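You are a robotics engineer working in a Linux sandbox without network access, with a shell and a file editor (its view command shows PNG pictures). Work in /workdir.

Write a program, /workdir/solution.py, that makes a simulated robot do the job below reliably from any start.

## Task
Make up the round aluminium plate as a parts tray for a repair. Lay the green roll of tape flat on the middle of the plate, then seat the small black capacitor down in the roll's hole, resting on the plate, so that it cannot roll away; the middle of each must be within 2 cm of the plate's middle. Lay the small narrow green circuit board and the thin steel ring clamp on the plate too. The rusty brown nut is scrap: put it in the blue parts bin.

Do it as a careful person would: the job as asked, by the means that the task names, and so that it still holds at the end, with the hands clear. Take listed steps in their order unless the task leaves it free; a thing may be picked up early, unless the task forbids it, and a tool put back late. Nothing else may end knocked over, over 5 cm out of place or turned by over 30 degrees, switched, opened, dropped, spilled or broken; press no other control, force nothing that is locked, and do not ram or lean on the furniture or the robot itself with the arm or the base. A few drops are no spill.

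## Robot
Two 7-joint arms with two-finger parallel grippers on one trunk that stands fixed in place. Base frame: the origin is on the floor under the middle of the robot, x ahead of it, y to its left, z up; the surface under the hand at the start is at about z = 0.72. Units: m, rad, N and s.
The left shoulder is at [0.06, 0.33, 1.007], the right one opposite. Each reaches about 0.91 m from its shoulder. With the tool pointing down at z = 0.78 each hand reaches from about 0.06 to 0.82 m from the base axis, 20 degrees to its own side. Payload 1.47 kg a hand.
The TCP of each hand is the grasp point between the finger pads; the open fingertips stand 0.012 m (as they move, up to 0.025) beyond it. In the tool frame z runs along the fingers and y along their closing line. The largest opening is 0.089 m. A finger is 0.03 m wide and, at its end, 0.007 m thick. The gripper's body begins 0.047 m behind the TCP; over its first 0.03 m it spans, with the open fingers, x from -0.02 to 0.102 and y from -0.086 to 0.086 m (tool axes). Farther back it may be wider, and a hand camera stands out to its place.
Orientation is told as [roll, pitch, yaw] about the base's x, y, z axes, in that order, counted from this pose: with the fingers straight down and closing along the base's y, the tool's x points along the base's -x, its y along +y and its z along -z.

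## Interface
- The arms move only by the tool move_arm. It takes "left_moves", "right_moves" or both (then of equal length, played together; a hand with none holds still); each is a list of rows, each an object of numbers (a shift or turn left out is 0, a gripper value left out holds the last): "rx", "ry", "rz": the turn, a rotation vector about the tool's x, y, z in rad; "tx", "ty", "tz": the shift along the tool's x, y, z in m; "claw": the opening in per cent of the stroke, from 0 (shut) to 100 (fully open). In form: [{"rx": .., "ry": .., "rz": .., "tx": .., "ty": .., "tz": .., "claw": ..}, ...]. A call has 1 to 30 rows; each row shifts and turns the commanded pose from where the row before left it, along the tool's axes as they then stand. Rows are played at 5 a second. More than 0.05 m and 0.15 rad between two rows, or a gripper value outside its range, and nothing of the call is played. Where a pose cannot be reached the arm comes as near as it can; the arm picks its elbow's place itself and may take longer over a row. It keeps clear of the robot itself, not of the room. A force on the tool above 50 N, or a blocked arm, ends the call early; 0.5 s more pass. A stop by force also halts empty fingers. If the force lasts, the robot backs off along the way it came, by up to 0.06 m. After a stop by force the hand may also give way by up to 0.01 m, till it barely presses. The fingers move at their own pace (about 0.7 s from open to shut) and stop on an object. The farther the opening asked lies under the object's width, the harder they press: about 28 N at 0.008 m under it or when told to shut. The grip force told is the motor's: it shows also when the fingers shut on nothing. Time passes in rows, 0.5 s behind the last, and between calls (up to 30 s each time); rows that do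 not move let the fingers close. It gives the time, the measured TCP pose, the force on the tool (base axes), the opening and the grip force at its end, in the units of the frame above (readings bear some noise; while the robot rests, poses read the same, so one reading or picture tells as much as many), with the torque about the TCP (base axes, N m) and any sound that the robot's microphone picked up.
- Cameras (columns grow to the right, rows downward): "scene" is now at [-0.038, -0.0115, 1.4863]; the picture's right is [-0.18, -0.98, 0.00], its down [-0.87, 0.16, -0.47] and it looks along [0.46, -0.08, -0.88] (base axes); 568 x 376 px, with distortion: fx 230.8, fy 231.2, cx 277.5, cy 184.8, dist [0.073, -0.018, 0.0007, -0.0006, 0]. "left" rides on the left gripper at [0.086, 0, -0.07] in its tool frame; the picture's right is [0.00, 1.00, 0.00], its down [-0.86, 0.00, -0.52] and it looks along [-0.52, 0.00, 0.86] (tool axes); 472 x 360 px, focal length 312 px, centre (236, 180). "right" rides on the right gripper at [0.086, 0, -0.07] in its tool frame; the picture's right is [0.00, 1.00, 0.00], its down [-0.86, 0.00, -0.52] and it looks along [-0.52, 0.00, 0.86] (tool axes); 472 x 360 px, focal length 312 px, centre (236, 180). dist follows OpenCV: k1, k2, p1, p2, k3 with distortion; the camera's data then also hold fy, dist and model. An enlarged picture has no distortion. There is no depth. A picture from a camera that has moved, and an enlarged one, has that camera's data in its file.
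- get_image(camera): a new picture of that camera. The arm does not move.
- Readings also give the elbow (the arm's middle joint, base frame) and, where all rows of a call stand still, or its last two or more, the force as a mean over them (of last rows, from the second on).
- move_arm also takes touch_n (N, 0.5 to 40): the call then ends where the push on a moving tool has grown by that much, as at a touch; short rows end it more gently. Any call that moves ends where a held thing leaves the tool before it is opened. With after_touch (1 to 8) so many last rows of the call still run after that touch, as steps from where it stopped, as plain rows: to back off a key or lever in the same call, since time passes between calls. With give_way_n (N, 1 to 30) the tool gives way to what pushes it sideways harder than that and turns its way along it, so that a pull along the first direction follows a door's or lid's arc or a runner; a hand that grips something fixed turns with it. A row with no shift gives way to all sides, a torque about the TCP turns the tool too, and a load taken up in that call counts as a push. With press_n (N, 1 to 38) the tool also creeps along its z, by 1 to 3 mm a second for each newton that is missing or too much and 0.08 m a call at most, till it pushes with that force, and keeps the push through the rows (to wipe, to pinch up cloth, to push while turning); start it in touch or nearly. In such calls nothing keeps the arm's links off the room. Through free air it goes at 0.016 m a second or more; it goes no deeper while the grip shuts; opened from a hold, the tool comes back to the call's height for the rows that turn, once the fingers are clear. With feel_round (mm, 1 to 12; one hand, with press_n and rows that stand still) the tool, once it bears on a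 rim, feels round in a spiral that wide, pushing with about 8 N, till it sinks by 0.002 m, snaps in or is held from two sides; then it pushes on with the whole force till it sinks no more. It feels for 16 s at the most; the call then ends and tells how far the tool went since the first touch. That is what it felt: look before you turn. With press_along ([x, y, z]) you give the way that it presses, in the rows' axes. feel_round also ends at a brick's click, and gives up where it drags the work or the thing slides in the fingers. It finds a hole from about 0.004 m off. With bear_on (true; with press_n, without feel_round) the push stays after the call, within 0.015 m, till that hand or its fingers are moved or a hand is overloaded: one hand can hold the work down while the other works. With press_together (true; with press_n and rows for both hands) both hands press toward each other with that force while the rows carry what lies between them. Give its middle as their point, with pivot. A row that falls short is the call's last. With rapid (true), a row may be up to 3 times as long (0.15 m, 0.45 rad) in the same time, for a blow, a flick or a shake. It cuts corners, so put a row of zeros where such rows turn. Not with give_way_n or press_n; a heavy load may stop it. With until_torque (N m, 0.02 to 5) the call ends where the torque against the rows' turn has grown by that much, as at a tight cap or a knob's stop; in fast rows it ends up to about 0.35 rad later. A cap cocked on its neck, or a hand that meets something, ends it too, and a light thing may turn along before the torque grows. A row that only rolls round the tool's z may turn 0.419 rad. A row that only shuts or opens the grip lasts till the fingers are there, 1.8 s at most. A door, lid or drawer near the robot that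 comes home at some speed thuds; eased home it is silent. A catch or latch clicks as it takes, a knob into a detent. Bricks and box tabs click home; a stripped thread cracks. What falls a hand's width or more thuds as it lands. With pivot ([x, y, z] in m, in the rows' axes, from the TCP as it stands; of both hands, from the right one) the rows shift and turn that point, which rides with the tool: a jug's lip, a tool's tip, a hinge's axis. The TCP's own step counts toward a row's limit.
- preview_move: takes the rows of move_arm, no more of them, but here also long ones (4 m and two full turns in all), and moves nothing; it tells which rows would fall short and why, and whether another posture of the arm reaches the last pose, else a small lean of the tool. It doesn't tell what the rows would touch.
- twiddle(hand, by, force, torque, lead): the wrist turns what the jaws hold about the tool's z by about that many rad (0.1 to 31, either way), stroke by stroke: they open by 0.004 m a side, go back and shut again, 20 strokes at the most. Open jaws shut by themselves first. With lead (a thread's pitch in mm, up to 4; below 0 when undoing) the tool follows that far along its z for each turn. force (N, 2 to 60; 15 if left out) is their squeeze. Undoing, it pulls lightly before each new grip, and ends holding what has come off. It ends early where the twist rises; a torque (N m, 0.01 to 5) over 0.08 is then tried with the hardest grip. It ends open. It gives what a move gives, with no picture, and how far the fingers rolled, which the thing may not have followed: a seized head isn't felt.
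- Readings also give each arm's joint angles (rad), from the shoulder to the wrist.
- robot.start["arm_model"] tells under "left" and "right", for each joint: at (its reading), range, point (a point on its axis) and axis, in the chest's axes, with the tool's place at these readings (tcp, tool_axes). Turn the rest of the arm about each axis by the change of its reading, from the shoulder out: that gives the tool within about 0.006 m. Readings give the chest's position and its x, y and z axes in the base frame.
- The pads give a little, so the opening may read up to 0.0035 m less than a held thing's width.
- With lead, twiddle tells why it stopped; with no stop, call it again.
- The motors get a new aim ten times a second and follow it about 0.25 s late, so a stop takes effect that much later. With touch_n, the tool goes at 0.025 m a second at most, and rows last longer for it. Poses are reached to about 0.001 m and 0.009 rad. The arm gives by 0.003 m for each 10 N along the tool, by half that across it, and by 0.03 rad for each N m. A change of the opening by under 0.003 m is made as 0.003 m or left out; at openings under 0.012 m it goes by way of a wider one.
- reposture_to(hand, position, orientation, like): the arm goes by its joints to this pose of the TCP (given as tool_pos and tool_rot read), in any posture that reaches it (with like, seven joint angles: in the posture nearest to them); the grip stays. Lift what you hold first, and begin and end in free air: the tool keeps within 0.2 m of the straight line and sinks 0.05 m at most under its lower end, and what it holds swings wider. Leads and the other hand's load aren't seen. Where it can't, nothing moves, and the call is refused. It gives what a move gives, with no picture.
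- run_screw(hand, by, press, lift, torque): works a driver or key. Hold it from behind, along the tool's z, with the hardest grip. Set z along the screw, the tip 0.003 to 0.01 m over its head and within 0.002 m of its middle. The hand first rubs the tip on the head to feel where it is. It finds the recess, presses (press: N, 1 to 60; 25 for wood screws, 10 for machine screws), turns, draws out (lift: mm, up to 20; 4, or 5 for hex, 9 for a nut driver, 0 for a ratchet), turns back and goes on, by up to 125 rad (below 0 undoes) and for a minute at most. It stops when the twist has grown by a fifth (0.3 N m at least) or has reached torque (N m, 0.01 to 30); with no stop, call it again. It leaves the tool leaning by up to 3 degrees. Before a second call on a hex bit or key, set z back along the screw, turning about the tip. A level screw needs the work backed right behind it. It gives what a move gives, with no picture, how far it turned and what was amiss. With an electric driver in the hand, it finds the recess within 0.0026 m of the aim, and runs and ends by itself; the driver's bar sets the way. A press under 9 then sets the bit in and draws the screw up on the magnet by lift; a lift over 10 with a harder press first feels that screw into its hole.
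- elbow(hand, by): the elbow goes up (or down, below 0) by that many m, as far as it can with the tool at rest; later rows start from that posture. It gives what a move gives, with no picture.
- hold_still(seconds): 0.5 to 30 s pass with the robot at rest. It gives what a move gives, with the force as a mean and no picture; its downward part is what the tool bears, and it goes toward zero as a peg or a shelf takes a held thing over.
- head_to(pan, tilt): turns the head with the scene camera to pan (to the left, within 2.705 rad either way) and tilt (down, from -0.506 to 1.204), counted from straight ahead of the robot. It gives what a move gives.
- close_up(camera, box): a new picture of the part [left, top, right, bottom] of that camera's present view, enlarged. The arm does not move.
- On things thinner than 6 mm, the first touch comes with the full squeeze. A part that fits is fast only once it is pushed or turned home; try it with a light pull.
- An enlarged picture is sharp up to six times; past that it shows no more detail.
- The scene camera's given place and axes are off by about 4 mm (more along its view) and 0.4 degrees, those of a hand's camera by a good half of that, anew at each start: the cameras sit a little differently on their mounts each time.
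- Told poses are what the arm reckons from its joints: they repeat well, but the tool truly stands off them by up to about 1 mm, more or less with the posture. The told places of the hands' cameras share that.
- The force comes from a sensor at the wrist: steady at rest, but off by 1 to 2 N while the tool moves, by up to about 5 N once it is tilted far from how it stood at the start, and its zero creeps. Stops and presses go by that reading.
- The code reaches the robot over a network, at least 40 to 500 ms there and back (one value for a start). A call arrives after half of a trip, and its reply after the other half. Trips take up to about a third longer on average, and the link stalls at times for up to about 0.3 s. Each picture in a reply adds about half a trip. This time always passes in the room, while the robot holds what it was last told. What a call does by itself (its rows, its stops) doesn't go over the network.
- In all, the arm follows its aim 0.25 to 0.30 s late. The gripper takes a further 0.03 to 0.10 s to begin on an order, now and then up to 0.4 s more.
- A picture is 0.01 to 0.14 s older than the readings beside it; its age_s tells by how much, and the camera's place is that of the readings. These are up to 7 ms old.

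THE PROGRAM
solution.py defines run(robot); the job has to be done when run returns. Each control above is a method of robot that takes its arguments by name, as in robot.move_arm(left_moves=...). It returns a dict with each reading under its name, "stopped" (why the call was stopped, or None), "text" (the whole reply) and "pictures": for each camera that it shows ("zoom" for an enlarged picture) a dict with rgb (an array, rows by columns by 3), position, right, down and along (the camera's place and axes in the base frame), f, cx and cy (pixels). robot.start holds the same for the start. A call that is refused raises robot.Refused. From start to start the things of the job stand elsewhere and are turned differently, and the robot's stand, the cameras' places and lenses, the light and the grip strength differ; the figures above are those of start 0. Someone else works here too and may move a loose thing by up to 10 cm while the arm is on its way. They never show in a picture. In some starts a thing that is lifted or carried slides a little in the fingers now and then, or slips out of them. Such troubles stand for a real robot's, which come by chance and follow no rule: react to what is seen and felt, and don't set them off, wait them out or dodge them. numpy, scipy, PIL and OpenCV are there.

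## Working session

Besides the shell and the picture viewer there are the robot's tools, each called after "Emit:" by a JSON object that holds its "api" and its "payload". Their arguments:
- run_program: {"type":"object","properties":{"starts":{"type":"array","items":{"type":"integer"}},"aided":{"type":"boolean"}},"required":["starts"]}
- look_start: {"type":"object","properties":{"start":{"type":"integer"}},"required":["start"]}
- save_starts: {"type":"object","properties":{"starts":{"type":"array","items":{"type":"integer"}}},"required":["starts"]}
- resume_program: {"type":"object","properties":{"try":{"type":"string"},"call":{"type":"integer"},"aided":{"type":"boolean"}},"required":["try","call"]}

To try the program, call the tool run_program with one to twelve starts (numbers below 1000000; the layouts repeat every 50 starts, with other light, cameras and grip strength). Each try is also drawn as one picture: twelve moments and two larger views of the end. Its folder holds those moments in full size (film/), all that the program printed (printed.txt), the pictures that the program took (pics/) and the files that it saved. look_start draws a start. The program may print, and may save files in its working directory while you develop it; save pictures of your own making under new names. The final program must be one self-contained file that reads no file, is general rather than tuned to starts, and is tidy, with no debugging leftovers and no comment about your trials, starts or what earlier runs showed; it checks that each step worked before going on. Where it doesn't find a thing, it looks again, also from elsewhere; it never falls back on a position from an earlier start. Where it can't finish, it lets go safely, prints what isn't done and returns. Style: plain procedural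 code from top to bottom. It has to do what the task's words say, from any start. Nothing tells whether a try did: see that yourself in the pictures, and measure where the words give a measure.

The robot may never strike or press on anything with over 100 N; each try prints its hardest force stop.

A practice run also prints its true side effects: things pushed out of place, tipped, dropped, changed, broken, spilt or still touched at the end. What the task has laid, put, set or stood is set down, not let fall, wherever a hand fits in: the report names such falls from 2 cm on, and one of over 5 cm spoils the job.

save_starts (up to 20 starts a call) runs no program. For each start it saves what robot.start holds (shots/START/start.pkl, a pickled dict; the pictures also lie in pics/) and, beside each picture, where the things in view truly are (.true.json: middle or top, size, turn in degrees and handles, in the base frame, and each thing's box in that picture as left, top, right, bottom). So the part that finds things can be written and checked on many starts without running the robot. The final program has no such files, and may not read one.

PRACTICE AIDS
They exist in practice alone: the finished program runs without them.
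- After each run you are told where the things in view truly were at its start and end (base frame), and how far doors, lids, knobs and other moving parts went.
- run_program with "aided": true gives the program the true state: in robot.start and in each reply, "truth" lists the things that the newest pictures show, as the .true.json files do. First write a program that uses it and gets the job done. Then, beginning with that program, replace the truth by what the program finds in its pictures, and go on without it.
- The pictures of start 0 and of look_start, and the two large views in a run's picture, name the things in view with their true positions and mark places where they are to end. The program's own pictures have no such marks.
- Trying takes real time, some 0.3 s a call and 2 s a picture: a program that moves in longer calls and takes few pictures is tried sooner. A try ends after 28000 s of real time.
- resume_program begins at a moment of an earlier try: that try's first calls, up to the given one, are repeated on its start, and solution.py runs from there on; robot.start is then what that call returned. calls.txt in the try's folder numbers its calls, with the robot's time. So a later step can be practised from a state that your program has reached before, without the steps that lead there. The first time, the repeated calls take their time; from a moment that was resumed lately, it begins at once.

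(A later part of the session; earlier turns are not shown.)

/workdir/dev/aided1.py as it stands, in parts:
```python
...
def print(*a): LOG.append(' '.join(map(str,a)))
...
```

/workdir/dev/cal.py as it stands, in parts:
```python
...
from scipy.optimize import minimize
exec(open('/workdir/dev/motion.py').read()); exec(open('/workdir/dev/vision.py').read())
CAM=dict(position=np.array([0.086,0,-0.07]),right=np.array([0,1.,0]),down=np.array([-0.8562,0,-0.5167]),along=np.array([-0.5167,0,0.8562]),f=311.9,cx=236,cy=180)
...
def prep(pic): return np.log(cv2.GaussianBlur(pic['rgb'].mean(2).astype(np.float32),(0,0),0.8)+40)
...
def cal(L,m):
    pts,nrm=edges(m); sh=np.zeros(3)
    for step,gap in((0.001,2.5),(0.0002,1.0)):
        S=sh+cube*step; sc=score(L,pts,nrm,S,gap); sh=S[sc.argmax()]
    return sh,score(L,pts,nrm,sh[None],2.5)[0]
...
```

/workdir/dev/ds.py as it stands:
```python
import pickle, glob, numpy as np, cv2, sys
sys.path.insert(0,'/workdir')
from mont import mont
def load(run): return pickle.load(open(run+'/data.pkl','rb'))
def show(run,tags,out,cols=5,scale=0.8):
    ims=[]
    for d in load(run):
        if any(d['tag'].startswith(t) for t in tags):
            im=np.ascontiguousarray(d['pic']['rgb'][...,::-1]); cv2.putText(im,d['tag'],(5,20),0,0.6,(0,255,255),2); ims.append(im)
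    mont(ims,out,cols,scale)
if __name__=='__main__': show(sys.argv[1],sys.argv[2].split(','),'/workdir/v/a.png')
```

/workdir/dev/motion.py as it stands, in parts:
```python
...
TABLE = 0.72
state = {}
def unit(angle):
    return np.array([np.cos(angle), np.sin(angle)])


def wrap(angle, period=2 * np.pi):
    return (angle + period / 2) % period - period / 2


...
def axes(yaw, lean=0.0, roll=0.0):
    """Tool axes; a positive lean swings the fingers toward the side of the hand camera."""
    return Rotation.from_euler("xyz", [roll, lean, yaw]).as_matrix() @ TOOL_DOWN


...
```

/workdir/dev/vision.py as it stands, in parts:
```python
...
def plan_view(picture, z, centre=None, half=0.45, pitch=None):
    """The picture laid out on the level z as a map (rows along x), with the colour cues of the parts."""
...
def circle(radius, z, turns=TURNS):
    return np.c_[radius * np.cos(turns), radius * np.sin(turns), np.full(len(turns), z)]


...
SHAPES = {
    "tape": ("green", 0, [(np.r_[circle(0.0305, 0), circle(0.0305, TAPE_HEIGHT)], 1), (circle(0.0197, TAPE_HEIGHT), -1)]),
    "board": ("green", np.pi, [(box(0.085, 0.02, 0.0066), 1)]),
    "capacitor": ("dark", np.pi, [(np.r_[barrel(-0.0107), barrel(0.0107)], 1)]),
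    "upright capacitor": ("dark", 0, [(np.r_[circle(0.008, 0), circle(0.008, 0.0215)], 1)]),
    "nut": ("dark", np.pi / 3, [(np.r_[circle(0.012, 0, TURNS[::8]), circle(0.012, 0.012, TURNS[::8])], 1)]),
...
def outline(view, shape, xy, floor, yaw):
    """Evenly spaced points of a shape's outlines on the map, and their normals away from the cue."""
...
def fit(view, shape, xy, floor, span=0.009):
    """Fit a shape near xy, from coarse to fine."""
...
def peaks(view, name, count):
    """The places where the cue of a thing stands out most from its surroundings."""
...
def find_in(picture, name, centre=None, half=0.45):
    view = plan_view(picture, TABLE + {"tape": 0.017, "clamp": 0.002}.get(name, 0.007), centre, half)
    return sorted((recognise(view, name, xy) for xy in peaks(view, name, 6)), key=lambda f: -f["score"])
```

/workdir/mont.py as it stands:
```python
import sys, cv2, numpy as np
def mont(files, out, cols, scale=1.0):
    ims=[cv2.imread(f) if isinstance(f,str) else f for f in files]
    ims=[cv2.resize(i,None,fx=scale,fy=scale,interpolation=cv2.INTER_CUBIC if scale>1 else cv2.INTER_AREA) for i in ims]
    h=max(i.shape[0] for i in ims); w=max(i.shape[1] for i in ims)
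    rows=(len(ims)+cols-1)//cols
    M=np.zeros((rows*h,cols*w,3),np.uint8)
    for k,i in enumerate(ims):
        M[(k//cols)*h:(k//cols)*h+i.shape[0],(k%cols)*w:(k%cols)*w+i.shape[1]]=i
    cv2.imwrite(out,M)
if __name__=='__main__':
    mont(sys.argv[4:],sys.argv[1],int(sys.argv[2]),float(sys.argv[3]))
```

View /workdir/v/a.png

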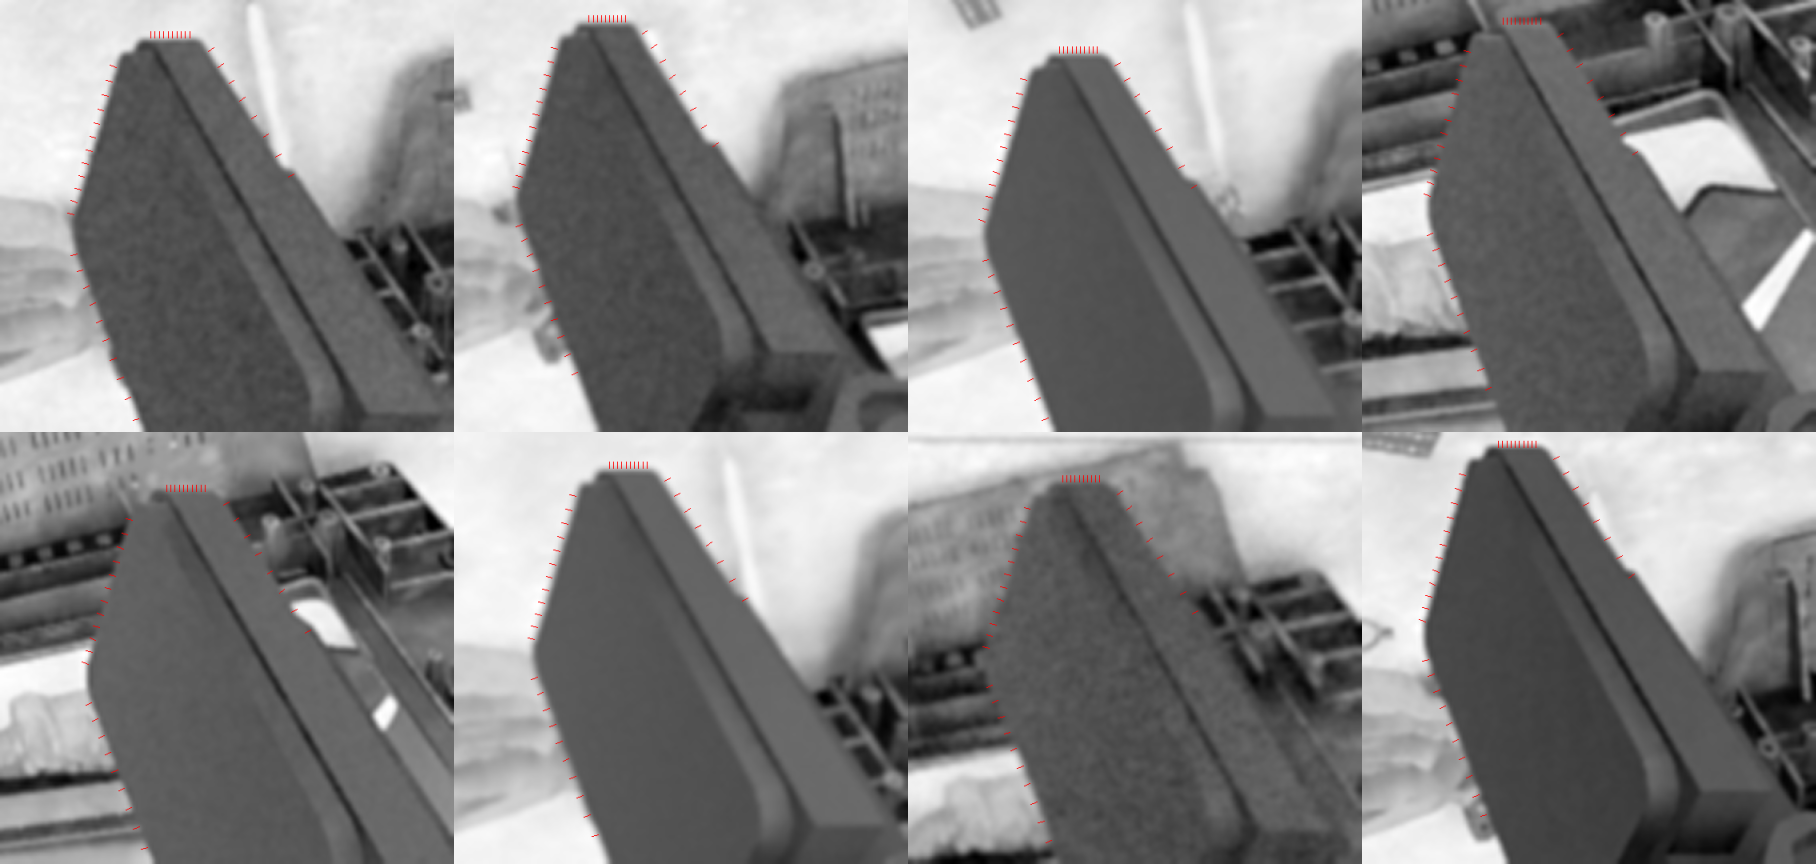

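```bash
cd /workdir && cat > dev/cal2.py <<'E'
import sys; sys.path.insert(0,'/workdir/dev')
from cal import *
N={'tape':'insulating tape','capacitor':'small black capacitor','board':'green circuit board','clamp':'steel neck clamp','nut':'rusty nut','plate':'aluminium plate','bin':'salvage bin'}
m=np.array([0.0455,0.0455,0.0531,0.0142,-0.0157,0.0119])
E={}
for run in sorted(glob.glob('/workdir/runs/00[678]*')):
    D=load(run); T={}; best={}
    def hand_of(d): return min(('left','right'),key=lambda h:np.linalg.norm(d['pic']['position']-d['reading'][h+'_tool_pos']))
    allc={}
    for d in D:
        if d['pic']['rgb'].shape[1]==472 and abs(d['pic']['f']-311.9)<1 and d['reading'][hand_of(d)+'_gripper_width']>0.0885:
            h=hand_of(d); sh,sc=cal(prep(d['pic']),m); allc.setdefault(h,[]).append(sh)
            if sc>best.get(h,(0,))[0]: best[h]=(sc,sh)
    print(run[-10:],{h:((best[h][1]*1000).round(1),round(float(best[h][0]),2),(np.std(allc[h],0)*1000).round(1)) for h in best})
    for d in D:
        T.update({k:t for t in d['truth'] for k in N if N[k]==t['name']})
        state['plate']={'xy':np.array(T['plate']['centre'][:2])}
        w=d['tag'].split()
        if w[0] not in('hover','low','placed','over') or w[1]=='full': continue
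        name=w[1]
        if w[0]=='over': continue
        if name in('clamp',) or (w[0]=='placed' and name in('capacitor','nut')): continue
        h=hand_of(d); r=d['reading'][h+'_tool_rot']; R=axes(r[2],r[1],r[0]); c=np.array(T[name]['centre'][:2])
        for k,sh in enumerate((np.zeros(3),best[h][1])):
            pic=dict(d['pic']); pic['position']=pic['position']+R@sh
            F=[f for f in find_in(pic,name,c,0.07) if np.linalg.norm(f['xy']-c)<0.02]
            if F: e=F[0]['xy']-c; E.setdefault((w[0],name,k),[]).append([e@unit(r[2]),e@unit(r[2]+np.pi/2)])
for k in sorted(E):
    e=np.array(E[k])*1000; print(k,len(e),'mean',e.mean(0).round(1),'sd',e.std(0).round(1),'max',np.abs(e).max(0).round(1))
E
python3 dev/cal2.py
```

```text
006_start0 {'left': (array([ 0.8, -0.2, -7.2]), 0.97, array([0.1, 0.1, 0.2])), 'right': (array([-3.2,  2. ,  4. ]), 0.93, array([0.1, 0. , 0.1]))}
07_start12 {'left': (array([-2.6,  0. ,  1. ]), 0.89, array([0.1, 0.1, 0.2])), 'right': (array([ 2.2, -0.4, -1.4]), 0.9, array([0., 0., 0.]))}
07_start16 {'left': (array([-1.6,  1. ,  2.8]), 0.93, array([0.1, 0.1, 0.1])), 'right': (array([-0.8, -2.2, -0.2]), 0.92, array([0., 0., 0.]))}
07_start19 {'left': (array([2.4, 1. , 1.8]), 0.94, array([2.1, 1.5, 2.5])), 'right': (array([ 1.4, -1.8, -4.2]), 0.96, array([0. , 0. , 0.1]))}
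07_start31 {'left': (array([-1.2,  0.6,  1.6]), 0.92, array([0., 0., 0.]))}
07_start33 {'left': (array([ 0. ,  0.4, -1.8]), 0.95, array([0.1, 0. , 0.2])), 'right': (array([ 5.2, -0.4, -2.8]), 0.6, array([0., 0., 0.]))}
007_start9 {'left': (array([ 1.8,  0.8, -1.6]), 1.0, array([0.2, 0. , 0.3])), 'right': (array([ 2.8, -2. , -4.4]), 0.97, array([0., 0., 0.]))}
008_start1 {'left': (array([-2. , -0.4,  3.6]), 0.92, array([0.1, 0. , 0.3])), 'right': (array([-2. ,  1.4,  1.8]), 0.9, array([0. , 0. , 0.1]))}
08_start10 {'left': (array([ 3.8, -0.8, -6.2]), 0.89, array([0.2, 0.1, 0.2])), 'right': (array([ 1.8,  0.2, -3. ]), 0.88, array([0., 0., 0.]))}
08_start14 {'left': (array([-2.6, -0.2,  1.6]), 0.92, array([0.1, 0.1, 0.2])), 'right': (array([ 2.2, -2.4, -4.8]), 0.9, array([0., 0., 0.]))}
008_start2 {'left': (array([-2.2,  3.4, -1.2]), 1.02, array([0. , 0. , 0.1])), 'right': (array([-1.2, -0.4,  3.2]), 0.93, array([0., 0., 0.]))}
008_start3 {'left': (array([-0.2, -0.4,  1.8]), 0.91, array([0.1, 0.1, 0.4])), 'right': (array([ 1. ,  0.2, -3.2]), 0.89, array([0., 0., 0.]))}
08_start31 {'left': (array([-1.2,  0.6,  1.6]), 0.9, array([0., 0., 0.])), 'right': (array([-3. ,  2. ,  0.4]), 0.98, array([0., 0., 0.]))}
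008_start4 {'left': (array([-2.2, -1.4, -1.8]), 1.02, array([0.1, 0.1, 0.1])), 'right': (array([-1. ,  0.8,  2.6]), 0.76, array([0., 0., 0.]))}
008_start5 {'left': (array([-2.6, -2.6, -2. ]), 0.99, array([0.1, 0. , 0.2])), 'right': (array([ 0.2,  0.4, -1. ]), 0.92, array([0., 0., 0.]))}
('hover', 'board', 0) 18 mean [-0.5 -0.1] sd [2.1 1.2] max [4.5 3. ]
('hover', 'board', 1) 18 mean [-0.1  0.4] sd [0.9 0.6] max [1.7 1.7]
('hover', 'capacitor', 0) 16 mean [-1.4  0.3] sd [1.9 1.4] max [4.4 3.4]
('hover', 'capacitor', 1) 16 mean [-0.7  0.4] sd [0.5 0.6] max [1.7 1.6]
('hover', 'nut', 0) 28 mean [-1.1 -0.1] sd [1.5 1.5] max [3.8 2.9]
('hover', 'nut', 1) 28 mean [-0.7 -0.2] sd [0.6 0.6] max [1.8 1.3]
('hover', 'tape', 0) 17 mean [-0.3 -0.1] sd [2.  1.7] max [4.2 3.7]
('hover', 'tape', 1) 17 mean [ 0.5 -0.1] sd [0.7 0.9] max [1.6 1.9]
('low', 'board', 0) 18 mean [ 0.1 -0.1] sd [2.3 1.2] max [7.  3.1]
('low', 'board', 1) 18 mean [0.3 0.3] sd [1.6 0.5] max [5.7 1.2]
('low', 'capacitor', 0) 15 mean [-1.2  0.2] sd [2.3 1.5] max [5.4 3.6]
('low', 'capacitor', 1) 15 mean [-0.2  0.3] sd [0.7 0.7] max [1.4 1.5]
('low', 'nut', 0) 25 mean [-1. -0.] sd [2.  1.5] max [4.8 2.7]
('low', 'nut', 1) 25 mean [-0.4 -0.1] sd [0.9 0.5] max [2.4 1.3]
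('low', 'tape', 0) 16 mean [ 0.1 -0.3] sd [3.2 1.7] max [6.7 3.9]
('low', 'tape', 1) 16 mean [ 0.7 -0.1] sd [0.8 0.7] max [1.7 1.1]
('placed', 'board', 0) 15 mean [-0.4  0.2] sd [2.2 1.5] max [4.9 3.3]
('placed', 'board', 1) 15 mean [0.1 0.5] sd [0.9 0.9] max [1.9 2.1]
('placed', 'tape', 0) 15 mean [-0.7 -0.2] sd [2.  1.8] max [4.  3.5]
('placed', 'tape', 1) 15 mean [ 0.1 -0.1] sd [0.8 0.9] max [2.4 2. ]
```

```bash
cd /workdir
cat > dev/evp.py <<'E'
import sys; sys.path.insert(0,'/workdir/dev')
from ds import *
exec(open('/workdir/dev/motion.py').read()); exec(open('/workdir/dev/vision.py').read())
N={'plate':'aluminium plate','bin':'salvage bin'}
ims=[];E={}
for run in sorted(glob.glob('/workdir/runs/00[678]*')):
    D=load(run); T={}
    for d in D:
        T.update({k:t for t in d['truth'] for k in N if N[k]==t['name']})
        name=d['tag'].split()[0]
        if name not in N: continue
        c=np.array(T[name]['centre'][:2])
        z=TABLE+(0.017 if name=='plate' else 0.11)
        view=plan_view(d['pic'],z,c+[0.03,-0.03],0.4,0.0015)
        F=sorted([fit(view,name,xy,TABLE,0.03 if name=='plate' else 0.05) for xy in peaks(view,name,2)],key=lambda f:-f['score'])
        if not F: print(run,d['tag'],'none'); continue
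        f=F[0]; e=(f['xy']-c)*1000; ey=wrap(f['yaw']-np.radians(T[name]['yaw'])-np.pi/2,np.pi) if name=='bin' else 0
        E.setdefault(d['tag'],[]).append((np.linalg.norm(e),abs(ey),f['score'],F[1]['score'] if len(F)>1 else 0))
        im=cv2.cvtColor((255*view[SHAPES[name][0]].clip(0,1)*view['seen']).astype(np.uint8),cv2.COLOR_GRAY2BGR)
        for a in (outline(view,name,f['xy'],TABLE,f['yaw'])[0]-view['origin'])/view['pitch']: cv2.circle(im,(int(a[1]),int(a[0])),2,(0,0,255),-1)
        im=cv2.resize(im,(200,200)); cv2.putText(im,'%s %.2f e%.0f'%(run.split('start')[1],f['score'],np.linalg.norm(e)),(2,14),0,0.5,(0,255,255),1); ims.append((d['tag'],im))
for k,v in E.items(): v=np.array(v); print(k,len(v),'err',np.percentile(v[:,0],[50,100]).round(1),'yaw',v[:,1].max().round(2),'score',np.percentile(v[:,2],[0,50]).round(2),'second',v[:,3].max().round(2))
mont([im for k in E for im in [i for t,i in ims if t==k][:10]],'/workdir/v/a.png',10)
E
python3 dev/evp.py
```

```text
plate head 15 err [ 5.8 11. ] yaw 0.0 score [0.37 0.75] second 0.17
bin head 15 err [10.7 18.6] yaw 0.06 score [0.62 0.82] second 0.56
plate hand 15 err [3.2 6. ] yaw 0.0 score [0.4  0.66] second 0.16
plate head held 15 err [ 5.7 11.7] yaw 0.0 score [0.5  0.66] second 0.24
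bin hand 12 err [2.2 5.3] yaw 0.01 score [0.8  0.83] second 0.0
bin head held 13 err [10.9 20.3] yaw 0.05 score [0.45 0.73] second 0.6
bin held 13 err [4.8 8.6] yaw 0.02 score [0.25 0.48] second 0.0
```

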